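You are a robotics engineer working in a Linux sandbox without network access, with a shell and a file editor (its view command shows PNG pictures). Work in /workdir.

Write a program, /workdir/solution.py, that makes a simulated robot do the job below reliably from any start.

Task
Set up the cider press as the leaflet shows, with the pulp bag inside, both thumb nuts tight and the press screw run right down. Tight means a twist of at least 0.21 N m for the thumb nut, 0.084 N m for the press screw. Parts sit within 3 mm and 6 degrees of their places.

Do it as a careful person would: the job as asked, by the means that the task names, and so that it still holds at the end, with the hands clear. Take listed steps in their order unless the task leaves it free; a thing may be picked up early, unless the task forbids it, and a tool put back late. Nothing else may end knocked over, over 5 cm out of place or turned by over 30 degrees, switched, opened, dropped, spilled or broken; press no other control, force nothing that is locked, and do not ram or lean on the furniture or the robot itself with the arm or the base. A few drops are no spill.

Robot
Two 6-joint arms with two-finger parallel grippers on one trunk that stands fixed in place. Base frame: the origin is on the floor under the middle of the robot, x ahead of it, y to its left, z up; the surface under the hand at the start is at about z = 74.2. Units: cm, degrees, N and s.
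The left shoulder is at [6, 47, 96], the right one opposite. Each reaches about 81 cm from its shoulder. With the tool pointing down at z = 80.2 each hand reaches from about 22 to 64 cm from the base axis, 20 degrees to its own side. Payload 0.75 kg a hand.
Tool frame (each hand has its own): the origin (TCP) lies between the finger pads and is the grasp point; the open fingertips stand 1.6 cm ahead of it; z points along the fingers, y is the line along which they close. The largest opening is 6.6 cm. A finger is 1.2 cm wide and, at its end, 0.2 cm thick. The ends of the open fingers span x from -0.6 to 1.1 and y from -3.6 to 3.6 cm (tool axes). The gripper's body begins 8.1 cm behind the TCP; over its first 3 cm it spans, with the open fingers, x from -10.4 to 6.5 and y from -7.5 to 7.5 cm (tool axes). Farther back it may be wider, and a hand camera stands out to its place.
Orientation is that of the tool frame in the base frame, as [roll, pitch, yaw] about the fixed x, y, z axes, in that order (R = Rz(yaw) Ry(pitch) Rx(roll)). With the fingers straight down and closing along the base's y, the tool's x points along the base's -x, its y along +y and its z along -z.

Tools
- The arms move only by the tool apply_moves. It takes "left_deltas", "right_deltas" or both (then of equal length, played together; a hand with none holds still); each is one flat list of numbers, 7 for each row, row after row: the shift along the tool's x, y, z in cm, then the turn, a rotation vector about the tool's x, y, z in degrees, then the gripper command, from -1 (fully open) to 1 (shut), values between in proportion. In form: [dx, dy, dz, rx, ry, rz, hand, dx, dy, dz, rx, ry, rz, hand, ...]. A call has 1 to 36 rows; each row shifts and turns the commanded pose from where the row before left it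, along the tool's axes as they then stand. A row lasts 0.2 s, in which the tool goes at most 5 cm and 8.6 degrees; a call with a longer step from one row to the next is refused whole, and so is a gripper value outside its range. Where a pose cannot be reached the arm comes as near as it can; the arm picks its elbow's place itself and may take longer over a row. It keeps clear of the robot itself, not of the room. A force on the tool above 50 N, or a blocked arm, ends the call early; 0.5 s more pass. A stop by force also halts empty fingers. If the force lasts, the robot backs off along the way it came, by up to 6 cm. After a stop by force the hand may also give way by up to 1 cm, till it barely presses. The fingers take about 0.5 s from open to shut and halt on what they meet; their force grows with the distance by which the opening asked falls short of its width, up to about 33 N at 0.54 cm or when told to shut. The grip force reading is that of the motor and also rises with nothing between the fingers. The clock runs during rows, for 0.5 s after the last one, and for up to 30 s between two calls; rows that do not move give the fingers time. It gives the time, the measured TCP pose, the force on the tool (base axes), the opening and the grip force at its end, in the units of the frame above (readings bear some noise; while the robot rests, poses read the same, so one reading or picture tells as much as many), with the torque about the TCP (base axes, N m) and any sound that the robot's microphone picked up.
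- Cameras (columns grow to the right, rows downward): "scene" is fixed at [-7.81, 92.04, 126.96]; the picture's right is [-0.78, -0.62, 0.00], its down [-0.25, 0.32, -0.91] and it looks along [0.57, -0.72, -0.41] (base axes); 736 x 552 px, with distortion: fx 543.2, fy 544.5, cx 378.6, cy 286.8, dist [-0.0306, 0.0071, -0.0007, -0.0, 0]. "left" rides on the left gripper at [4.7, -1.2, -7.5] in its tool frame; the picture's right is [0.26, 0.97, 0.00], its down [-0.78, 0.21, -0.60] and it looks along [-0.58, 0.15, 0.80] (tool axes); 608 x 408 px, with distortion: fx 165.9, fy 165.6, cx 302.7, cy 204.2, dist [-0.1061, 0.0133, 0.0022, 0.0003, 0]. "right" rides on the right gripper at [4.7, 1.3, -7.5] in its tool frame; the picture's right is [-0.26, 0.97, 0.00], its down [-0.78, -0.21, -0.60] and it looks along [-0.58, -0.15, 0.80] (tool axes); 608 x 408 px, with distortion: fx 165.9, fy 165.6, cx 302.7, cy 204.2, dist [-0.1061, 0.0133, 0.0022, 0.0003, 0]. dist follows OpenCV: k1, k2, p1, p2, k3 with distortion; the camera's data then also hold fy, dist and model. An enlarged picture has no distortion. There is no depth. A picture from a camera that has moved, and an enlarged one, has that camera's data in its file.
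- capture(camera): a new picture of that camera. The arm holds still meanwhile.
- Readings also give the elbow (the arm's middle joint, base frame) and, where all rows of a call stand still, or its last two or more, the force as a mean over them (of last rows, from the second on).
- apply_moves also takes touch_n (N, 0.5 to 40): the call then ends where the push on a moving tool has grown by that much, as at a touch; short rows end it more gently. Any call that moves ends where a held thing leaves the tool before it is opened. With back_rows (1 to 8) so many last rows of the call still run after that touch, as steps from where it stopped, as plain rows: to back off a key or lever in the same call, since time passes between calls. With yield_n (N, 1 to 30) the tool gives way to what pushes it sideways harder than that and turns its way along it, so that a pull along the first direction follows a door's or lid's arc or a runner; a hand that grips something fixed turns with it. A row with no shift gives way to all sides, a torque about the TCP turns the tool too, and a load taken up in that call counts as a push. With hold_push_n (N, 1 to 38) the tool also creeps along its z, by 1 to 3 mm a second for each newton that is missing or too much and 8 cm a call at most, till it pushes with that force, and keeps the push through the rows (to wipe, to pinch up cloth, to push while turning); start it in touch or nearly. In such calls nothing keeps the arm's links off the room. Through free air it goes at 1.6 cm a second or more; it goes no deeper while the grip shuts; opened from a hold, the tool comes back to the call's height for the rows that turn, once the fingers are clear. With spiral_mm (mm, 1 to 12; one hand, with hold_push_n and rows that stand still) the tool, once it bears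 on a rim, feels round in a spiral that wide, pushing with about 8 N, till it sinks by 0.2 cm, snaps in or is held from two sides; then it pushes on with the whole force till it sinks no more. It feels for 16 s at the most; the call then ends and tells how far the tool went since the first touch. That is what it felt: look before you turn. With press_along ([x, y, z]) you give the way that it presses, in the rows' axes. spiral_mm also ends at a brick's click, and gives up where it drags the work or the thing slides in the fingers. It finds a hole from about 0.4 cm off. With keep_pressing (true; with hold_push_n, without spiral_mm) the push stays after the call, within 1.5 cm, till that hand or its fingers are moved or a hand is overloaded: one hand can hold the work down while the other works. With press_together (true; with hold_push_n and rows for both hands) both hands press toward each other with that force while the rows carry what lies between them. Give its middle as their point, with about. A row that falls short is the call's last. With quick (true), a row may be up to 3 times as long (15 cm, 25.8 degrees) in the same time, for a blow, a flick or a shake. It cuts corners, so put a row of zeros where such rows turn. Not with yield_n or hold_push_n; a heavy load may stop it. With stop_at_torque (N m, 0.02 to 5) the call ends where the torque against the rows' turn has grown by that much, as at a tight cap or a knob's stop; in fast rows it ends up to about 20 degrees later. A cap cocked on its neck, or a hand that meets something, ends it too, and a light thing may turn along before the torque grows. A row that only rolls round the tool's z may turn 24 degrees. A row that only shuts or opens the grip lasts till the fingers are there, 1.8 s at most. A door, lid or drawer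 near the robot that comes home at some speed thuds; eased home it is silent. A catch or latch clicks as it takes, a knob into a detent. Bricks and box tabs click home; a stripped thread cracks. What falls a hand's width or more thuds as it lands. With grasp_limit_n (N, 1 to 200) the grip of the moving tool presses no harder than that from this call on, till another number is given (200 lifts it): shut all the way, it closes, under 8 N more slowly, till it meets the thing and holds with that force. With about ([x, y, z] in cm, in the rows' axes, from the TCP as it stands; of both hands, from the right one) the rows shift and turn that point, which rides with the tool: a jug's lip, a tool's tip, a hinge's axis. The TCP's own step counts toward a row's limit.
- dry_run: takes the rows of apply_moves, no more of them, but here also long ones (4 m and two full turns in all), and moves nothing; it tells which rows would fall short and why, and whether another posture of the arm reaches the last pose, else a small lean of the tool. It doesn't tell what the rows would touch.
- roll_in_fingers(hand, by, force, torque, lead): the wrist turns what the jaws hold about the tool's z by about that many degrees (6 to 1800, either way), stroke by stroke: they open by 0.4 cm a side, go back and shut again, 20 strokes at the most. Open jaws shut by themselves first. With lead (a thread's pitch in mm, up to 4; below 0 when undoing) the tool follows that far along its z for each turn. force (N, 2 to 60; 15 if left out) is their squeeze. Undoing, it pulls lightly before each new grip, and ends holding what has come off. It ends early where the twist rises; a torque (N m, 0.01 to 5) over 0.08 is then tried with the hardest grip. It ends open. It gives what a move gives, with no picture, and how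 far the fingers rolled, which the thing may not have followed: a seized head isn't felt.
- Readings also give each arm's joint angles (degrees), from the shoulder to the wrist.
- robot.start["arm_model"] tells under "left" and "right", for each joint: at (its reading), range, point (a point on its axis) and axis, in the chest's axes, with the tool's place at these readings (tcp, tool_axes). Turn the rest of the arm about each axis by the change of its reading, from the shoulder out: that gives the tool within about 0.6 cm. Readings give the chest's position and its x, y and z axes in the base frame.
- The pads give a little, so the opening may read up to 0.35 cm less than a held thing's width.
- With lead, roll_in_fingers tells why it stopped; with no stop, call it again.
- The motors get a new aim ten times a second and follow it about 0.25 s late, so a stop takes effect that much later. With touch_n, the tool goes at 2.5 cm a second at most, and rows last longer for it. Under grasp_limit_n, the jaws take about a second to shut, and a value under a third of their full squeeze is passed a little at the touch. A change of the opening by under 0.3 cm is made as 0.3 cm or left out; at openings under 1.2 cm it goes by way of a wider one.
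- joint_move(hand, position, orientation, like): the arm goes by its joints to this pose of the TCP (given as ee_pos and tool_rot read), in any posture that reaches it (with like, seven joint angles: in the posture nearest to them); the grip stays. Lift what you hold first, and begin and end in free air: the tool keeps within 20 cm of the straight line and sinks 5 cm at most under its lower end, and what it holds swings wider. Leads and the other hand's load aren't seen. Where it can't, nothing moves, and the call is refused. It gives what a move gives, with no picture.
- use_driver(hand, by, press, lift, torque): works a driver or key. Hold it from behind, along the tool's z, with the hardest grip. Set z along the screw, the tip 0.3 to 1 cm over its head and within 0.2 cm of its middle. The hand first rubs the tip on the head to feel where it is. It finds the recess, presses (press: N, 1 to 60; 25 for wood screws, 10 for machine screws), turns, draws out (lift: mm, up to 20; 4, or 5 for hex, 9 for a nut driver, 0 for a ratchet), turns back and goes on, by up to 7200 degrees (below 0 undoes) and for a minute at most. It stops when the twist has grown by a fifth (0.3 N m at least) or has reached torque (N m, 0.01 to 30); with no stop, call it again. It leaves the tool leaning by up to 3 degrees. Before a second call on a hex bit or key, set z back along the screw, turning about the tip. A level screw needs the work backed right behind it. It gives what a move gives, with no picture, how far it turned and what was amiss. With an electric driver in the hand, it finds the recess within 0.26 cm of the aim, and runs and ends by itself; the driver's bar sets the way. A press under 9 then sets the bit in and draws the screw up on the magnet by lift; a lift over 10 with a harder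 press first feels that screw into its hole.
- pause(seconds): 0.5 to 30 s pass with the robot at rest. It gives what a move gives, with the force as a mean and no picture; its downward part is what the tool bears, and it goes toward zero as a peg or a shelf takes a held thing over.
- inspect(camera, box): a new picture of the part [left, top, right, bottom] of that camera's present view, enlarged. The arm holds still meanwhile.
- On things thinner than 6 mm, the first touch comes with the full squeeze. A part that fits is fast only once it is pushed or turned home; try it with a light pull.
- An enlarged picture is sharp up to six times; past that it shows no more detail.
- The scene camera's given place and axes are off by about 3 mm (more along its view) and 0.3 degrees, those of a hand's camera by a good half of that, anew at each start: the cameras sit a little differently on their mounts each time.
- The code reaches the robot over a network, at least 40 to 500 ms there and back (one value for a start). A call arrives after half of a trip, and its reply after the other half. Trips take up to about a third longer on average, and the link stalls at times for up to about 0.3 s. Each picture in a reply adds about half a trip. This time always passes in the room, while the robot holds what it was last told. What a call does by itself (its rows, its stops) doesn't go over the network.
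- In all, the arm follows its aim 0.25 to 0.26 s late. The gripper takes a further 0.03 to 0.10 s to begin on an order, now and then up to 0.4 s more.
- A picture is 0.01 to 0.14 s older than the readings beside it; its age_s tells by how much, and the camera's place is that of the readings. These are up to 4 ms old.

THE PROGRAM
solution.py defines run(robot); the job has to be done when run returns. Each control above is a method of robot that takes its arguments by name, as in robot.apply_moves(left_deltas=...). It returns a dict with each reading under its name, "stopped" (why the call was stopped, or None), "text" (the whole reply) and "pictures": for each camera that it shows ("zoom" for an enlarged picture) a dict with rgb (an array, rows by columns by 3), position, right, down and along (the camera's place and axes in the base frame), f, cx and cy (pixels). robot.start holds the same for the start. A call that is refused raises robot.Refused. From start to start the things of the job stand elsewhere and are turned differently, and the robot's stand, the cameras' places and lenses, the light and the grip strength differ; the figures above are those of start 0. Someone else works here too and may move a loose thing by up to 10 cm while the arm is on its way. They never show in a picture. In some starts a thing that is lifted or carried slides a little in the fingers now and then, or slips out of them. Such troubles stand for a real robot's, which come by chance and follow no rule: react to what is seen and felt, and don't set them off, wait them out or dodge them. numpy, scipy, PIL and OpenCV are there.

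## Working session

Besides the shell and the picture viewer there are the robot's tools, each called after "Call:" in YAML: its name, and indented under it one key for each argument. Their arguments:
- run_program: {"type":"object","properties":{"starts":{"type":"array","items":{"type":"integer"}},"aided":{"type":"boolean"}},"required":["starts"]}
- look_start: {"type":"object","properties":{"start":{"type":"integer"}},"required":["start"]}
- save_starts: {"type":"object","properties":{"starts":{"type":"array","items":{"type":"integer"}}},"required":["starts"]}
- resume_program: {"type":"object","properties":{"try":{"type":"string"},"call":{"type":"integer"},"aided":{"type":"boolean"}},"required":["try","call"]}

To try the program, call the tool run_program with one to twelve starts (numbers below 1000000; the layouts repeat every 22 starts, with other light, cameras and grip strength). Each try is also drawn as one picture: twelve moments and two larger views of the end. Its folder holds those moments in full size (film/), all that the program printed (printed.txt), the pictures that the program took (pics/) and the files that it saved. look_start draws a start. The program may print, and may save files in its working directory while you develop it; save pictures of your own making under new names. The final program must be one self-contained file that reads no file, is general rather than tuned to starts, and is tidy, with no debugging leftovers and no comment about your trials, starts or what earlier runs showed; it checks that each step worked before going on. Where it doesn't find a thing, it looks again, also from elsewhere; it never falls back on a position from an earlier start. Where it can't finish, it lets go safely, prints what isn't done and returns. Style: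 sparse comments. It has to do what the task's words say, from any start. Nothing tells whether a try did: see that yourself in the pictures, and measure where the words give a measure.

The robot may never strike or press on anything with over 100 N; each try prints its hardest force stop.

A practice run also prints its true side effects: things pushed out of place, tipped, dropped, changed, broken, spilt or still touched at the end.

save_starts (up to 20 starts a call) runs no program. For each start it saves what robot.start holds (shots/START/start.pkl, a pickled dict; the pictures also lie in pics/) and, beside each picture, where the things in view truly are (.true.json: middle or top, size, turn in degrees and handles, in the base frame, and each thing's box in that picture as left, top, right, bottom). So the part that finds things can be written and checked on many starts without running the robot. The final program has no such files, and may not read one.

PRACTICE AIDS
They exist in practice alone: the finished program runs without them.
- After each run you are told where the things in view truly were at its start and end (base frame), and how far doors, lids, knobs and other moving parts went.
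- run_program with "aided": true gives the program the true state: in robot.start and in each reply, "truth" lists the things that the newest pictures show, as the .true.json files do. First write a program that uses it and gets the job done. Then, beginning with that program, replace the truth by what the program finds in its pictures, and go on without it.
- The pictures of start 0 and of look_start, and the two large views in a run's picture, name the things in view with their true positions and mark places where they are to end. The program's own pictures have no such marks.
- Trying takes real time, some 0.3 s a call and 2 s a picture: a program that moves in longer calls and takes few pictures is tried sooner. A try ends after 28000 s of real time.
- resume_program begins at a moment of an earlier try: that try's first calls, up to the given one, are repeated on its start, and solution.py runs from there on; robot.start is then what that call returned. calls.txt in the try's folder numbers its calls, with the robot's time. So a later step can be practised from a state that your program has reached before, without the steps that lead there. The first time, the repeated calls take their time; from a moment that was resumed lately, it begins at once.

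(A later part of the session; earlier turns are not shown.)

```bash
cd /workdir; cat src/j_job.py
```

```text
# ---------------------------------------------------------------- the job

BASKET_TOP = POCKET_FLOOR + STAVE_LENGTH + 0.23
BAG_LEVEL, PLATE_LEVEL, ENTRY = 2.6, 12.55, 0.6
# For a seated part: the share of its edges that shows, and how far it may seem aside, proud and askew.
SEATS = {"stave": (0.7, 0.4, 0.4, 4), "hoop": (0.75, 0.17, 0.25, 2.2), "bag": (0.4, 0.8, 0.9, 6),
         "plate": (0.6, 0.17, 0.35, 4.5), "beam": (0.8, 0.3, 0.3, 2)}
NUT_TORQUE, SCREW_TORQUE = 0.21, 0.084


class Job(Hands):
    def __init__(self, robot):
        super().__init__(robot)
        self.failures, self.basket, self.hooped, self.friction = dict.fromkeys(self.staves, 0), [], False, 0.03

    def lack(self, T):
        """Centimetres by which the left arm falls short of the work on a base at T."""
        points = [*circle(5.33, 10, RING_TOP + STAVE_LENGTH + 1), (-POST, 0, STUD_TOP + 3), (POST, 0, STUD_TOP + 3),
                  (0, 0, POST_TOP + 2.8 + SCREW_LENGTH)]
        return -min(map(self.left.stretch, at(T, np.array(points) * self.scale)))

    def make_room(self):
        """Moves the nuts out of the middle of the table and draws the base there."""
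        for nut in sorted(self.nuts, key=lambda nut: -nut.point()[1]) * 2:
            move = nut.point()[1] < 32 and (self.spot_for(nut, self.left, GRIPS["nut"], distances(right_of(34)))
                                            or self.spot_for(nut, self.left, HANDLES["nut"][:3]))
            if move:
                self.shift_part(*move)
        self.tow(self.lack)
        apart = distances(self.base.body()) - 5
        for nut in self.nuts:
            move = apart[cells(nut.point())] < 3 and self.spot_for(nut, self.left, GRIPS["nut"], apart)
            if move:
                self.shift_part(*move)

    def tap(self, point):
        """Presses on a point with the shut fingers."""
        left = self.left
        left.fingers(0)
        poses = [frame(left.aimed(point, tilt, 0, roll), point) @ shift(-0.2, 0, -1.65) for tilt in (0, 15) for roll in about(90, 30)]
        T = max(poses, key=lambda T: self.merit(left, moved(T, 2 * UP)))
        self.travel(left, moved(T, 2.5 * UP))
        self.close_in(left, moved(T, 0.8 * UP), tolerance=0.15)
        left.glide(moved(T, -2 * UP), 0.5, free=False, touch_n=12)
        log("tap", (left.pose() - T)[2, 3], left.force)
        left.glide(left.within(moved(T, 4 * UP)), 1.5)
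        left.fingers(4)

    def centre(self, part, seat, beyond):
        """Draws a part to the middle of its seat, and this far on, by shutting the fingers where they would hold it there."""
        left, way = self.left, unit(flat(self.place(seat)[:3, 3] - part.point()))
        opening = min(GRIPS[part.name][0].width * self.scale + 3, 6.6)
        holds = [frame(rz(heading(way) + a), beyond * way) @ grip.pose(self.scale) for grip in GRIPS[part.name] for a in (-90, 90)]
        G = max((G for G in holds if G[:3, 3] @ way < 1),
                key=lambda G: self.merit(left, moved(G, self.place(seat)[:3, 3]), [part, *self.staves], opening) - 3 * G[2, 2])
        left.grip = 1 - opening / 3.3
        self.travel(left, moved(G, self.place(seat)[:3, 3] + 4 * UP))
        self.sight(left, part, JOGGED)
        T, lead = moved(G, self.place(seat)[:3, 3]), np.zeros(3)
        self.close_in(left, moved(T, 2.2 * UP), tolerance=0.2)
        self.close_in(left, T, (0, 0, 1), 0.08)
        left.fingers(0, 12)
        for _ in range(7):
            miss = flat(at(T, UP) - at(left.pose(), UP))
            log("centre", miss, lead, left.force, left.opening)
            if norm(miss) < 0.08 or norm(lead) > 1.5:
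                break
            lead += 0.8 * miss
            left.glide(moved(T, lead), 0.5, free=False)
        left.relax()
        left.fingers(opening)
        left.glide(left.within(moved(left.pose(), 4 * UP)), 1.5)

    def misfit(self, part, seat):
        """How far the part is beside its seat and above it, and by how many degrees it is askew."""
        T = inv(self.base.pose()) @ part.pose()
        likes = part.likes(2 * (not part.period or part is self.screw))
        d = min((gap(self.base.sized(seat), T @ like) for like in likes), key=lambda d: norm(d[3:]))
        return np.array([norm(d[:2]), abs(d[2]), norm(d[3:])])

    def at_seat(self, part, seat):
        return part.known and part.parent not in self.belief.arms and (self.misfit(part, seat) < (1, 1.3, 11)).all()

    def measure(self, part, seat):
        """Finds how a part lies that was left at its seat; the hoop may ride on the staves."""
        left, base, left_at, loose = self.left, self.base, part.pose(), part in (self.hoop, self.plate)
        rides = ((0.3, 0.4, 4), (0.8, 0.7, 8), (1.7, 0.4, 20)) * (part is self.hoop)
        guesses = [0] + [np.r_[aside * bearing(a) + rise * UP, tilt * bearing(a + 90)]
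                         for aside, rise, tilt in rides for a in range(0, 360, 45)]
        for from_afar in (False, True)[loose:]:
            part.put(base, base.sized(seat), ASKEW if loose else 1.5 * SEATED)
            if from_afar:
                self.travel(left, self.viewpoint(left, part))
            view = left.picture(base.body(), 5) if loose else left.picture(part.body(), 30)
            share = self.belief.best_fit(left, view, [part, base], part.slot, guesses)[part]
            likeness = Sight(left, view).likeness(left, [part])
            log("check_seat", part.name, int(from_afar), share, likeness, self.misfit(part, seat))
            if share > SEATS[part.name][0] and likeness > 0.05:
                return
        part.known = False
        self.find_again(part, [left_at])

    def settle(self, part, seat, tops):
        """Checks the part in its seat, presses it home on the highest of its tops and centres it."""
        limits = np.array(SEATS[part.name][1:])
        for attempt in range(7):
            self.measure(part, seat)
            _, proud, askew = misfit = self.misfit(part, seat)
            if (misfit < limits * (1 + 0.25 * max(attempt - 2, 0))).all():
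                if part.parent is not self.base:
                    part.put(self.base, self.base.sized(seat), SEATED)
                return
            if not self.at_seat(part, seat):
                break
            if part in (self.hoop, self.plate) and (proud < limits[1] and askew < limits[2] or askew > 6 and attempt % 2):
                self.centre(part, seat, 0.4 * (askew > 6))
            else:
                self.tap(max((part.point(*top) for top in tops), key=lambda p: p[2]))
        raise Trouble(f"the {part.name} is not in its seat")

    def mount(self, part, seat, mouth, tops, marks=(), push=0.4, fall=0.0):
        """Takes the part to its seat on the base, which it enters at the height of the mouth; it may slide the last way alone."""
        if not self.at_seat(part, seat):
            goal, depth = seat @ shift(z=fall), (mouth - seat[2, 3] - fall) * self.scale
            self.fetch(part, self.place(goal), depth + 1.5)
            self.bound = {part: [seat]}
            self.lower(self.left, part, lambda: self.place(goal), depth, [self.base, *marks], push)
            self.let_go(self.left, part, self.base, 4 * SEATED)
        self.settle(part, seat, tops)

    def seat_stave(self, stave, pocket):
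        self.mount(stave, pocket @ shift(z=POCKET_FLOOR), RING_TOP, [(0, 0, 0), (0, 0, STAVE_LENGTH)])

    def fit_stave(self, pocket):
        """Takes a stray stave before those in the rack, and those from the right; one that has proved hard comes last."""
        stave = min(self.failures, key=lambda s: (s not in self.left.load() + self.right.load(), self.failures[s] // 2,
                                                  s.parent is self.rack, round(s.start[0, 3] / 2) * self.rack.pose()[1, 0]))
        try:
            self.seat_stave(stave, pocket)
        except Trouble as trouble:
            self.failures[stave] += not isinstance(trouble, Dropped) and stave.parent is not self.base
            raise
        del self.failures[stave]
        self.basket.append(stave)

    def fit_hoop(self):
        """A hoop that had to go back to the table may have drawn a stave out, so the staves are checked again then."""
        if self.hooped and self.hoop.point()[2] < self.table + 3:
            for stave, pocket in zip(self.basket, POCKETS):
                self.seat_stave(stave, pocket)
        self.hooped = True
        self.mount(self.hoop, shift(z=BASKET_TOP - HOOP_HEIGHT), BASKET_TOP, circle(5.6, 12, HOOP_HEIGHT), (), 0.08, 1.1)

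    def tighten(self, torque):
        """Turns on by degrees with the hardest grip; tells whether the part bears the torque, with some to spare."""
        left, wanted, felt = self.left, 1.3 * torque + 0.04 + self.friction, [0]
        left.fingers(0)
        while min(felt[-2:]) < wanted and len(felt) < (30 if max(felt) > torque else 10) and left.command[5] < 171:
            left.roll(left.command[5] + np.clip((wanted - left.torque) / 0.06, 0.6, 2))
            log("probe", left.command[5] - left.q[5], left.q[5], left.torque)
            felt.append(left.torque)
        left.roll(left.q[5] + left.play[5])
        return min(felt[-2:]) >= wanted or np.median(felt[-9:]) > 1.15 * torque + 0.02 + self.friction

    def take_again(self, part, lowest):
        """Grips a part on its thread anew, with the wrist turned back."""
        left, grip = self.left, GRIPS[part.name][0]
        G, left.grip = grip.pose(self.scale), 1 - grip.opening(self.scale) / 3.3
        part.relabel(self.best_turn(left, part, part.pose(), G, grip.opening(self.scale), roll=-150)[1])
        if norm((part.pose() @ G - left.pose())[:3, 3]) > 4:
            self.travel(left, moved(part.pose() @ G, 2.5 * UP))
        else:
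            left.roll(left.joints_for(part.pose() @ G)[5])
            self.friction += 0.3 * (abs(left.torque) - self.friction)
        self.sight(left, part, JOGGED, [self.beam])
        log("height", part.local()[:3, 3] / self.scale, self.friction)
        try:
            self.close_in(left, moved(part.pose() @ G, max(lowest * self.scale - part.local()[2, 3], 0) * UP), tolerance=0.1)
            self.shut_on(left, part, grip.width)
        except Trouble:
            part.known = False
            raise
        left.glide(moved(left.pose(), -0.15 * UP), 1.0, free=False)

    def leave_on_thread(self, part, x, T):
        left, T = self.left, inv(self.base.pose()) @ T
        sigma = [0.04, 0.04, 0.2, 0.5, 0.5, 8 * (part.period > 0)]
        part.put(self.base, frame(rz(heading(T[:3, 0])), [x * self.scale, 0, T[2, 3]]), sigma)
        left.fingers(GRIPS[part.name][0].opening(self.scale))
        left.glide(left.within(moved(left.pose(), 2.4 * UP)), 1.5)

    def straighten(self, part):
        """Brings the hand in line with a part that has slid in it, under a light squeeze."""
        left, T = self.left, part.pose()
        left.fingers(0, 6)
        left.glide(min((T @ like @ GRIPS[part.name][0].pose(self.scale) for like in part.likes()), key=left.off), 1.0, free=False)
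        part.put(left, inv(left.pose()) @ T, IN_HAND)

    def stroke(self):
        """Turns the wrist to its end under a light squeeze; tells whether the part has bound on the way."""
        return self.left.roll(155, 12, stop_at_torque=0.12, grasp_limit_n=16) or self.left.torque > 0.12

    def start_nut(self, nut, seat):
        self.lower(self.left, nut, lambda: self.place(seat), ENTRY, [self.base, self.beam], 0.3, roll=-150, rim=0.9)
        if angle(self.left.pose()[:3, 2], -UP) > 3:
            self.leave_on_thread(nut, seat[0, 3], nut.pose())

    def start_screw(self, screw, seat):
        """Sets the screw's tip in the bush and turns it, until a light pull shows that the thread has caught."""
        left, tip = self.left, -SCREW_LENGTH * self.scale * UP
        for aside in [0, 0, *circle(0.25, 4)]:
            self.lower(left, screw, lambda: moved(self.place(seat), ENTRY * UP + aside), 0, [self.base, self.beam], 0.9, tip, -150)
            if angle(left.pose()[:3, 2], -UP) > 3:
                self.straighten(screw)
            if self.stroke():
                log("bound at start", left.q[5], left.torque)
                left.roll(-165, 12)
            left.fingers(0)
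            T = left.pose()
            left.glide(moved(T, UP), 0.5, free=False)
            log("tug", (left.pose() - T)[2, 3], left.force, screw.point()[2] - self.place(seat)[2, 3], left.opening)
            if (left.pose() - T)[2, 3] < 0.2 - 0.06 * left.force[2]:
                left.glide(T, 0.5, free=False)
                return self.leave_on_thread(screw, 0, screw.pose())
        raise Trouble("the screw does not catch")

    def run_down(self, part, start, x, mouth, lowest, torque):
        """Starts the part on its thread, at the height of the mouth, and turns it down until it bears the torque.

        A part that binds while it is still high is cocked, and is backed off."""
        left, base, seat = self.left, self.base, shift(x, 0, mouth - ENTRY)
        if not (part.known and part.parent not in self.belief.arms and (self.misfit(part, seat) < (0.7, 3, 8)).all()):
            self.fetch(part, self.place(seat))
            self.bound = {part: [seat @ frame(rz(a)) for a in range(0, part.period or 1, 20)]}
            self.park(self.right)
            start(part, seat)
        part.put(base, inv(base.pose()) @ part.pose(), SEATED)
        binds = 0
        for count in range(30):
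            if left.grip < 1:
                self.take_again(part, lowest)
            hold, high = inv(left.pose()) @ part.pose(), part.local()[2, 3] / self.scale > (lowest + seat[2, 3]) / 2 + 0.15
            stopped = self.stroke()
            log("stroke", part.name, count, stopped, high, left.q[5], left.torque, left.opening, left.force, left.pose()[:3, 3])
            if stopped and high and binds < 3:
                stopped, binds = False, binds + 1
                left.roll(-165, 12)
            tight = stopped and self.tighten(torque)
            self.leave_on_thread(part, x, left.pose() @ hold)
            if tight:
                self.sight(left, part, JOGGED, [self.beam])
                log("tight at", part.local()[2, 3] / self.scale - lowest)
                return
        raise Trouble(f"the {part.name} does not come tight")

    def steps(self):
        yield "finding the base", self.calibrate
        yield "finding the kit", self.find_kit
        yield "drawing the base within reach", self.make_room
        for k, pocket in enumerate(POCKETS):
            yield f"stave {k + 1}", self.fit_stave, pocket
        yield "the hoop", self.fit_hoop
        yield "the pulp bag", self.mount, self.bag, shift(z=BAG_LEVEL), BASKET_TOP, [(0, 0, 11.87)], [self.hoop], 0.15
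        yield "the plate", self.mount, self.plate, shift(z=PLATE_LEVEL), BASKET_TOP, circle(1.5, 6, PLATE_HEIGHT), [self.hoop], 0
        yield "the beam", self.mount, self.beam, shift(z=POST_TOP), STUD_TOP, circle(8, 2, BEAM_HEIGHT)
        for k, x in enumerate((POST, -POST)):
            yield f"thumb nut {k + 1}", self.run_down, self.nuts[k], self.start_nut, x, STUD_TOP, POST_TOP + BEAM_HEIGHT, NUT_TORQUE
        yield ("the press screw", self.run_down, self.screw, self.start_screw, 0, POST_TOP + 1.84 + SCREW_LENGTH,
               PLATE_LEVEL + PLATE_HEIGHT + SCREW_LENGTH, SCREW_TORQUE)
        yield "clearing the hands", self.free_hands

    def free_hands(self):
        """Lets go of what stands firm, draws both hands back and sets down what they carry."""
        arms = sorted(self.belief.arms, key=lambda arm: len(arm.load()))
        for arm in arms:
            if arm.grip == 1 and not arm.load():
                arm.fingers(arm.opening + 1.3)
        for arm in arms:
            try:
                if self.bag not in arm.load():
                    self.park(arm)
            except Trouble:
                arm.glide(arm.within(moved(arm.pose() @ shift(z=-3), 6 * UP)), 1.5)
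                self.park(arm)
        if self.back < np.inf and not self.base.known:
            self.find_again(self.base)
        for arm in arms:
            for part in arm.load():
                G = inv(part.local())
                grip = Grip(G[:3, 3] / self.scale, arm.held, lie=turn([0, 180, 0]) @ G[:3, :3].T)
                move = self.better_spot(part, {arm: [grip]})
                if move:
                    self.shift_part(*move)

    def recover(self):
        self.free_hands()
        if self.back < np.inf:
            self.travel(self.left, self.viewpoint(self.left, self.base))
            self.sight(self.left, self.base)
            for part in (self.rack, self.hoop, self.bag, self.plate, self.beam, *self.nuts, self.screw):
                if not part.known:
                    self.find_again(part)
            if self.aboard(self.base):
                self.tow(lambda T: self.lack(T) - 1)

    def persist(self, step, *arguments, tries=12):
        """Does a step, and after a mishap puts things right and begins it again; tells whether it is done."""
        for attempt in range(tries):
            try:
                if attempt:
                    self.recover()
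                step(*arguments)
                return True
            except Exception as mishap:
                log("MISHAP", mishap)
                print(f"{mishap}.")
        return False


def run(robot):
    job = Job(robot)
    steps = list(job.steps())
    while steps and job.persist(*steps[0][1:]):
        steps.pop(0)
    if steps:
        job.persist(job.free_hands, tries=1)
        print("Not done:", ", ".join(step[0] for step in steps))
    else:
        print("The press is set up.")
```

```bash
cd /workdir; sed -n 1,380p src/i_hands.py
```

```text
class Grip:
    """A hold on a part: the point between the pads, how far ahead of the TCP it lies, and the hand's axes.

    The hand may come with a lean and a skew, which the part takes on about the pivot as the pads shut."""

    def __init__(self, point, width, tilt=0.0, ahead=0.0, way=0.0, play=1.8, lie=np.eye(3), lean=0.0, skew=0.0,
                 favour=0.0, pivot=(0, 0, 0)):
        self.point, self.width, self.ahead, self.play = point, width, ahead, play
        self.axes, pivot = lie.T @ downward(point, tilt, way)[:3, :3], shift(*pivot) @ shift(z=ahead)
        self.lean = pivot @ frame(turn([lean, 0, 0] + skew * downward(point, tilt)[2, :3])) @ inv(pivot)
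        self.cost = tilt / 25 + abs(lean) / 3 + abs(skew) / 10 - favour
        self.cant = norm(turn_of(self.lean[:3, :3]))

    def hold(self, scale):
        return frame(self.axes, np.multiply(self.point, scale)) @ shift(z=-self.ahead)

    def pose(self, scale):
        return self.hold(scale) @ self.lean

    def opening(self, scale):
        return min(self.width * scale + self.play, 6.6)


def way_back(T):
    """The way in which a hand at T best comes off what is between its pads."""
    return -T[:3, 2] if T[2, 2] > -0.52 else unit(UP - T[:3, 1] * T[2, 1])


def low_grip(y, floor, width, tilt):
    """A grip whose fingertips just clear the floor."""
    return Grip((0, y, floor + 0.25 + 0.6 * np.cos(tilt * RAD) + np.sin(tilt * RAD)), width, tilt, 1.05)


def cross_grips(rest, points, axis, width, tilts=(0, 15, 30, 45, 56), favour=0.0):
    """Grips from above across a limb, along this axis, of a part that rests thus."""
    return [Grip(at(inv(rest), [x, y, max(z, low_grip(0, 0, 0, tilt).point[2])]), width, tilt, 1.05,
                 heading(rest[:3, axis]) + way, 1.3 + abs(skew) / 12, rest[:3, :3], skew=skew, favour=favour)
            for x, y, z in at(rest, points) for tilt in tilts for way in (0, 180) for skew in about(28 * (tilt > 40), 28)]


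TILTS = (0, 15, 30)
# The grips by which the left hand fits each part, and all those by which a hand can take it.
GRIPS = {"stave": [Grip((0, 0, STAVE_LENGTH - 0.3), 0.96, 15, way=180, play=2.0)],
         "hoop": [low_grip(y, 0.75, 1.65, tilt) for tilt in TILTS for y in (-5.6, 5.6)],
         "bag": [Grip((0, 0, 11 + tilt / 500), 1.9, tilt, 1.05) for tilt in (*TILTS, 42, 52)],
         "plate": [low_grip(0, 0.85, 4.4, tilt) for tilt in TILTS],
         "beam": [low_grip(0, 0, 2.92, tilt) for tilt in TILTS]
         + [Grip((0, 0, 1.15), 2.92, ahead=1.05, play=1.2, lean=lean) for lean in (-11, 11)],
         "nut": [low_grip(0, 0.15, 2.9, 0)],
         "screw": [Grip((0, 0, 0), 2.68, ahead=0.8)]}
HANDLES = {"stave": GRIPS["stave"] + [Grip((0, 0, STAVE_LENGTH - 6.5), 0.96, 62, play=2.0, favour=6)]
           + [Grip((0, 0, STAVE_LENGTH - 0.9), width, tilt, 1.05, way, 1.3, favour=-1.5)
              for width, way in ((0.96, 0), (2.5, 90)) for tilt in (-18, 0, 18)]
           + [grip for rest, width in zip(RESTS["stave"], (2.5, 0.96))
              for grip in cross_grips(rest, [(0, 0, z) for z in (4.5, 2.6, 1.0)], 2, width)],
           "hoop": GRIPS["hoop"] + cross_grips(RESTS["hoop"][1], [(0, 6.33, 0.6)], 0, 0.25, TILTS),
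           "bag": GRIPS["bag"],
           "plate": GRIPS["plate"] + [low_grip(0, 0.85, 4.4, 45)]
           + [Grip((-3.3, 0, 0.39), 0.77, 90, 1.05, 0, 6, turn([90 * k, 0, 0]), 24 * k, pivot=(0, -2.4 * k, 4.3)) for k in (-1, 1)],
           "beam": GRIPS["beam"] + [grip for rest, width in zip(RESTS["beam"], (2.92, 1.5, 2.92))
                                    for grip in cross_grips(rest, [(-7, 0, 0.75), (7, 0, 0.75)], 0, width, (25, 45))],
           "nut": [low_grip(0, 0, 2.9, tilt) for tilt in (*TILTS, 40, 52)],
           "screw": [grip for spin in (-7, 7) for x, z in ((-3.1, 0), (3.1, 0), (0, -3.4), (0, -4.8), (0, -6), (0, -7.5))
                     for grip in cross_grips(lying(85, 0, spin, 1.34), [(x, 0, z)], *((0, 0.8) if x else (2, 1.22)),
                                             favour=-(x ** 2 + (z + 2.5) ** 2) / 8)]}
# Where the pads can meet on each part: the middle and half sizes of a box, the turn of their line from y, and the width.
PINCHES = {"stave": [((0, 0, 3), (1, 0, 2.7), (0, 0, 0), 0.96), ((0, 0, 3), (0, 0.45, 2.7), (0, 0, 90), 2.5)],
           "hoop": [((0, 5.6, 1.6), 0, (0, 0, 0), 1.65), ((0, 6.33, 0.4), 0, (0, 0, 0), 0.25), ((6, 0, 0.93), 0, (90, 0, 0), 1.86)],
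           "bag": [((0, 0, 10.7), (0.2, 0, 0.4), (0, 0, 0), 1.9)],
           "plate": [((0, 0, 2), (0.3, 0, 0.6), (0, 0, 0), 4.4), ((3.3, 0, 0.39), (0.6, 0, 0), (90, 0, 0), 0.77)],
           "beam": [((6.5, 0, 0.75), (5, 0, 0.6), (0, 0, 0), 2.92), ((7, 0, 0.75), (4.5, 1.1, 0), (90, 0, 0), 1.5)],
           "nut": [((0, 0, 0.68), (0.2, 0, 0.65), (0, 0, 0), 2.9), ((0, 0, 0.68), (1.1, 0, 0), (90, 0, 0), 1.35)],
           "screw": [pinch for a in range(0, 180, 15) for pinch in (((0, 0, -5.2), (0, 0, 2.8), (0, 0, a), 1.22),
                                                                    ((3.1, 0, 0), (0.7, 0, 0), (a, 0, 0), 0.8))]}
# For a held part: the share of its edges that shows if it has not slid, and how it may swing and spin between the pads.
SLIDES = {"stave": (0.62, about(48, 6), [0]), "hoop": (0.75, about(32, 4), about(5, 5)), "bag": (0.62, about(40, 8), about(8, 8)),
          "plate": (0.62, about(40, 8), [0]), "beam": (0.88, about(40, 4), [0]), "nut": (0.62, about(40, 8), [0]),
          "screw": (0.62, about(144, 8), about(32, 16))}


def pinch_grip(pinch, u):
    """The grip at a pinch that is given by seven numbers between -1 and 1."""
    middle, half, lie, width = pinch
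    tilt, lean, skew = 200 * u[3], 28 * u[4] ** 3, 28 * u[5] ** 3
    grip = Grip(middle + half * u[:3], width, tilt, 1.05, 180 * (u[6] > 0), 1.1 + np.hypot(lean, skew) / 14, turn(lie), lean, skew)
    grip.cost = (grip.cant / 15) ** 2
    return grip


class Hands(Bench):
    def best_turn(self, arm, part, T, G, opening, rise=3.0, ignore=(), roll=None, step=0):
        """Merit of the best of the part's like turns at T, for a hand that holds it at G, and that turn."""
        best = (-1000, -1000, np.eye(4))
        ignore = [part, *ignore] + [self.bag] * (part is self.plate and self.bag.parent is self.base)
        for like in part.likes(step):
            E = T @ like @ G
            if E[2, 2] < -0.25:
                merit = self.merit(arm, E, ignore, opening) + min(arm.spare(moved(E, rise * UP)) - 5, 0)
                merit -= 0 if roll is None else abs(arm.joints_for(E)[5] - roll) / 3
                best = max(best, (merit - part.heavy * arm.strain(E), merit, like), key=lambda choice: choice[0])
        return best[1:]

    def rate(self, arm, part, T, grip):
        return self.best_turn(arm, part, T, grip.pose(self.scale), grip.opening(self.scale), ignore=self.belief.arms)[0]

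    def rate_held(self, arm, part, T, grip, rise=3.0):
        return self.best_turn(arm, part, T, grip.hold(self.scale), grip.width + 0.8, rise, self.belief.arms)[0]

    def plan_grip(self, arm, part, grips, goal=None, rise=3.0):
        """The best grip for taking the part from where it is and setting it at the goal, and the merit of taking it."""
        best = (-np.inf, -np.inf, None)
        for grip in sorted(grips, key=lambda grip: grip.cost):
            if best[0] > -1.5 - grip.cost:
                break
            G = grip.pose(self.scale)
            merit, like = self.best_turn(arm, part, part.pose(), G, grip.opening(self.scale), ignore=self.belief.arms)
            score = merit - grip.cost + 3 * min(merit + 5, 0) - part.heavy * arm.strain(part.pose() @ like @ G)
            if goal is not None and score > best[0]:
                score += self.rate_held(arm, part, goal, grip, rise)
            best = max(best, (score, merit, grip), key=lambda choice: choice[0])
        return best[1:]

    def close_in(self, arm, T, point=(0, 0, 0), tolerance=0.1, way=UP):
        """Comes down to T in shrinking steps, until the point of the hand is over its place."""
        miss = np.inf
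        for k in range(7):
            stopped = arm.glide(T if k else moved(T, 0.6 * way), 1.0 if k else 1.5) or ""
            before, miss = miss, at(T, point) - at(arm.pose(), point)
            log("close_in", miss, gap(arm.pose(), T)[3:])
            if "force" in stopped or k > 1 and norm(miss) > 1 and norm(miss - before) < 0.3:
                raise Trouble(f"the {arm.side} hand met something")
            if k and (norm(miss - 0.7 * way * (miss @ way)) < tolerance or arm.force @ way > 22 and norm(miss) < 0.7):
                break

    def shut_on(self, arm, part, width, cant=0):
        arm.fingers(0)
        log("grip", part.name, arm.opening, width * self.scale)
        if not -0.65 < arm.opening - width * self.scale < (0.6 if part is self.bag else 0.35) + cant / 30:
            raise Trouble(f"the {arm.side} hand missed the {part.name}")
        arm.held = min(arm.opening, width * self.scale)

    def attach(self, arm, part, grip):
        """Shuts the hand on the part, which the pads centre."""
        self.shut_on(arm, part, grip.width, grip.cant)
        G, arm.ahead = grip.hold(self.scale), grip.ahead
        slip, across = gap(G, inv(part.pose()) @ arm.pose() @ inv(grip.lean)), G[:3, 1]
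        slip = np.r_[slip[:3] - across * (slip[:3] @ across), across * (slip[3:] @ across)]
        part.put(arm, inv(nudge(G, slip)), IN_HAND)

    def sight(self, arm, part, doubt=NUDGED, marks=()):
        """Checks from where the hand is that the part, and what carries it, is still there."""
        parts = [part, *marks] + [part.parent] * isinstance(part.parent, Part)
        parts[-1].doubt(doubt * [1, 1, 1, 1, 1, parts[-1].period > 0])
        shares = self.belief.observe(arm, arm.picture(part.body(), 20), parts, 0.45)
        if shares[part] < 0.45:
            lost = parts[-1] if shares[parts[-1]] < 0.45 else part
            lost.known = False
            raise Trouble(f"the {lost.name} is not where it was")

    def approach(self, arm, part, grip):
        """From where the open hand best comes to this grip."""
        T, hold = part.pose() @ grip.pose(self.scale), part.pose() @ grip.hold(self.scale)

        def clear(way):
            sweep = [gap(T, arm.within(moved(T, k * way)))[:3] for k in (0.7, 1.5, 3, 5)]
            return min(self.clearance(arm, T, (), grip.opening(self.scale), sweep), 0.3)

        return max([way_back(T if T[2, 2] > -0.52 else hold), way_back(T), -T[:3, 2], UP], key=clear)

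    def pick(self, arm, part, grip):
        G, opening = grip.pose(self.scale), grip.opening(self.scale)
        merit, like = self.best_turn(arm, part, part.pose(), G, opening)
        if merit < -12:
            raise Trouble(f"the {arm.side} hand cannot get at the {part.name}")
        stray = part.parent is None and (part is self.screw or not part.resting(part.start))
        part.relabel(like)
        arm.grip, way = 1 - opening / 3.3, self.approach(arm, part, grip)
        log("pick", arm.side, part.name, np.round(grip.point, 2), "tilt", angle((part.pose() @ G)[:3, 2], -UP), "cant", grip.cant, "cost", grip.cost, merit)
        posture = arm.joints_for(part.pose() @ G)
        on_table = part.parent is None and part.body()[:, 2].min() < self.table + 1.2
        try:
            for back in [5 * way + 7 * UP] * (part.parent is self.rack and arm is self.right) + [5 * way]:
                self.travel(arm, arm.within(moved(part.pose() @ G, back)), posture)
                self.sight(arm, part, STRAYED if stray else NUDGED)
            self.close_in(arm, moved(part.pose() @ G, 2.2 * way), tolerance=0.2, way=way)
            self.sight(arm, part, JOGGED)
            self.close_in(arm, part.pose() @ G, (0, 0, 1), 0.12, way)
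            if arm.off(part.pose() @ G) > 0.7:
                raise Trouble(f"the {arm.side} hand does not get down to the {part.name}")
            self.attach(arm, part, grip)
        except Trouble:
            grip.cost += 1.5 * (part in self.belief.known)
            self.misses += 1
            raise
        self.misses = 0
        for reach in (49 if part.heavy else np.inf, 45, 38):
            if on_table:
                self.draw_in(arm, reach)
            way = self.way_up(arm, arm.pose()) if on_table else UP
            lift = next((k for k in (3.5, 7, 10) if self.clearance(arm, moved(arm.pose(), k * way)) > 0.3), 13)
            T = arm.within(moved(arm.pose(), lift * way))
            arm.glide(T, 1.2)
            if not on_table or (T - arm.pose())[2, 3] < 1.6:
                break

    def draw_in(self, arm, reach):
        """Slides the load to within this reach of the shoulder, which cannot raise much at full stretch."""
        T, home = moved(arm.pose(), 0.8 * UP), flat(arm.shoulder - arm.pose()[:3, 3])
        steps = [k * bearing(heading(home) + a) for a in about(60, 15) for k in (3, 6, 9, 12, 15)] * int(norm(home) > reach + 2)
        free = [d for d in steps if arm.spare(moved(T, d)) > 3 and self.clearance(arm, T, sweep=np.linspace(0, d, 8)[1:]) > 0.6]
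        if free:
            arm.glide(moved(T, 0.6 * UP), 1.0, free=False)
            arm.glide(moved(T, 0.6 * UP + min(free, key=lambda d: max(norm(home - d), reach) + 0.05 * norm(d))), 2.0)

    def let_go(self, arm, part, parent, sigma):
        ground = shift(z=self.table) if parent is None else parent.pose()
        part.put(parent, inv(ground) @ part.pose(), sigma)
        if arm.force[2] > 15:
            arm.relax()
        arm.fingers(arm.opening + 0.8)
        arm.glide(arm.within(moved(arm.pose(), 4 * way_back(arm.pose()))), 1.5)

    def follow_slide(self, arm, part, marks):
        """Fits a held part from each pose that it may have swung to between the pads; gives the best fit's share of edges."""
        def fit(E, doubt=SLID):
            belief.x, belief.P = x.copy(), P.copy()
            part.put(holder, E, doubt)
            share = belief.observe(arm, view, [part, *marks])[part]
            size = len(belief.trace(arm, view, [part]).get(part, ()))
            rating = (share + 3 * belief.closeness(arm, view, part) + sight.likeness(arm, [part])) * size / (size + 30)
            return rating + haze.score(moved(part.pose(), -self.table * UP)), share, belief.x, belief.P, E, part.local()

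        belief, holder, T, pivot = self.belief, part.parent, part.local(), shift(z=part.parent.ahead)
        limb = T[:3, 0 if abs((inv(T) @ pivot)[0, 3]) > 1.5 else 2] if part is self.screw else np.eye(3)[0]
        poses = [pivot @ frame(turn([0, a, 0]) @ turn(b * limb)) @ inv(pivot) @ T for a, b in product(*SLIDES[part.name][1:])]
        view, part.known = arm.picture(np.concatenate([part.body(holder.pose() @ E) for E in poses]), 30), False
        sight, part.known = Sight(arm, view), True
        haze, x, P = Silhouettes(part, [sight]), belief.x, belief.P
        fits = [fit(T, SLID / 2)]
        for _ in range(3):
            fits = sorted([*fits, *map(fit, poses)], key=lambda found: -found[0])
            poses = [found[-1] for found in fits[:3]]
        _, share, belief.x, belief.P, part.start, _ = fits[0]
        return share

    def check_hold(self, arm, part, marks=(), points=None):
        """Looks at a held part, with the marks beside it; gives the degrees by which it has slid in the fingers."""
        T = part.local()
        part.doubt(IN_HAND * [1.2, 1, 1.4, 1 + 1.5 * (part is self.hoop), 1, 1])
        away = unit(part.point(z=part.level) - arm.camera()[:3, 3]) @ part.ground()[:3, :3]
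        depths = [np.r_[0.45 * k * away, 0, 0, 0] for k in about(2 * (part in self.staves), 1)]
        view = arm.picture(part.body() if points is None else points, 14)
        shares = self.belief.best_fit(arm, view, [part, *marks], part.slot, depths, 1)
        if marks and max(map(shares.get, marks)) < 0.4:
            self.base.known = False
            raise Trouble("the base is not where it was")
        share = shares[part] if shares[part] >= SLIDES[part.name][0] else self.follow_slide(arm, part, marks)
        slid = norm(gap(T, part.local())[3:])
        if shares[part] < SLIDES[part.name][0]: log("slid", part.name, shares[part], share, gap(T, part.local()))
        if share < (0.55 if part is self.screw and slid > 20 else 0.4):
            part.put(part.parent, T, SLID)
            raise Unseen(f"the {part.name} does not show in the {part.parent.side} hand")
        return slid

    def lower(self, arm, part, goal, depth, marks=(), push=0.4, foot=(0, 0, 0), roll=None, rim=0.0):
        """Lowers the held part to goal(), a seat this deep.

        A shallow seat that seems to be missed is compared with its rim, which is felt that far aside.
        The beam is held aside for a look at the posts, which it hides; it rocks if it meets one of them."""
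        def hand(height, aside=0):
            return moved(goal() @ twist @ inv(part.local()), height * UP + aside)

        def sink(height, aside=0, **options):
            arm.glide(hand(height, aside), 0.5, free=False, **options)
            return (at(part.pose(), foot) - at(goal() @ twist, foot))[2]

        def look(doubt):
            self.base.doubt(doubt * JOGGED)
            return self.check_hold(arm, part, marks, np.r_[part.body(), part.body(goal())])

        def hover():
            self.travel(arm, arm.within(hand(depth + 2.0, 4.5 * spans * hand(0)[:3, 1])))

        spans = part is self.beam and depth > 0
        for _ in range(3):
            hold = inv(part.local())
            merit, twist = self.best_turn(arm, part, goal(), hold, arm.held + 0.8, depth + 1.5, self.belief.arms, roll, 5 * bool(roll))
            log("goal", part.name, merit)
            if merit < -14:
                raise Trouble(f"the {part.name} sits badly in the {arm.side} hand")
            hover()
            if look(1) < 8:
                break
        mouth, stuck = depth - 0.45 if depth else np.inf, 0
        for attempt, aside in enumerate([0, 0, *circle(0.16, 4), *circle(0.3, 4) @ rz(45)]):
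            self.close_in(arm, hand(depth + 1.1, aside), at(part.local(), foot), 0.3)
            look(0)
            self.close_in(arm, hand(depth + 0.4, aside), at(part.local(), foot), 0.08)
            short = sink(max(depth - 0.9, -push), aside)
            log("lower", part.name, attempt, short, depth, gap(arm.pose(), hand(short)), arm.force)
            if short < mouth and not (spans and look(0) > 3):
                if short > 1.2:
                    short = sink(0.6, touch_n=12)
                if short < (1.2 if spans else 1.8) and depth > 0.9 - push:
                    short = sink(-push)
                log("seated", part.name, short, gap(arm.pose(), hand(short)), arm.force)
                if short < 0.6 or spans or stuck and (short < 3 or not depth):
                    return
                stuck += 1
            arm.glide(moved(arm.pose(), 3 * UP) if spans else hand(depth + 1.1), 1.0)
            if stuck > 1:
                break
            if spans:
                hover()
            elif rim and not attempt:
                aside = rim * arm.pose()[:3, 1]
                self.close_in(arm, hand(depth + 0.4, aside), at(part.local(), foot), 0.15)
                mouth = sink(depth - 0.9, aside) - 0.2
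                log("rim", mouth + 0.2, arm.force)
                arm.glide(hand(depth + 1.1, aside), 1.0)
            elif rim and attempt < 4:
                mouth += 0.03
            look(1)
        raise Trouble(f"the {part.name} does not go in")

    def set_down(self, arm, part, spot):
        """Lays the part on the table; by touch, if it does not show in the hand. A spot where that fails is shunned."""
        goal, sure = moved(spot, self.table * UP), part.resting(spot)
        self.shunned.append(part.body(goal))
        try:
            self.check_hold(arm, part)
            self.lower(arm, part, lambda: goal, 0, push=0.25)
        except Unseen:
            G, sure = inv(part.local()), False
            T = goal @ self.best_turn(arm, part, goal, G, arm.opening + 0.8)[1] @ G
            self.travel(arm, arm.within(moved(T, 9 * UP)))
            arm.glide(T, 0.5, free=False, touch_n=15)
        self.shunned.pop()
        self.let_go(arm, part, None, ON_TABLE)
        self.lay(part, spot)
        part.known = sure
        if sure:
            self.sight(arm, part, JOGGED)
        else:
            self.find_again(part)

    def apart(self, H, G):
        """The room between two hands that hold a part at H and G."""
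        P = at(inv(H) @ G, self.left.shape(4))
        return min(solid.distance(P).min() + (solid not in BODY) for solid in BODY + OPEN_FINGERS)

    def passing(self, part):
        """The grips from which the left hand can take the part over."""
        holds = [like @ grip.pose(self.scale) for like in part.likes() for grip in GRIPS[part.name]]
        return [grip for grip in self.handles(part) if any(self.apart(grip.hold(self.scale), G) > 1.5 for G in holds)]

    def fits(self, part, grip):
        """Whether the grip touches the part with the pads alone."""
        return part.distance(at(grip.pose(self.scale), self.left.shape(grip.opening(self.scale) - 0.8)), np.eye(4)) > 0

    def handles(self, part):
        return [grip for grip in HANDLES[part.name] if grip in GRIPS[part.name] or self.fits(part, grip)]

    def usable(self, arm, part):
        return [grip for grip in self.handles(part) if self.rate(arm, part, part.pose(), grip) > -6]

    def improvised(self, arm, part):
        """Grips for a part that lies awkwardly: the best of many random ones, and of small changes to those."""
        pinches, found = PINCHES[part.name], []
        draws = [(pinches[k % len(pinches)], RANDOM.uniform(-1, 1, 7)) for k in range(3000 // len(part.likes()) + 150)]
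        for spread in (0.25, 0.15, 0.2, 0.1, 0.1, 0):
            for pinch, u in draws:
                grip = pinch_grip(pinch, u)
                if self.fits(part, grip):
                    found.append((self.rate(arm, part, part.pose(), grip) - grip.cost, grip, pinch, u))
            found = sorted((choice for choice in found if choice[0] > -100), key=lambda choice: -choice[0])
            if not found or found[0][0] > -4:
                break
```

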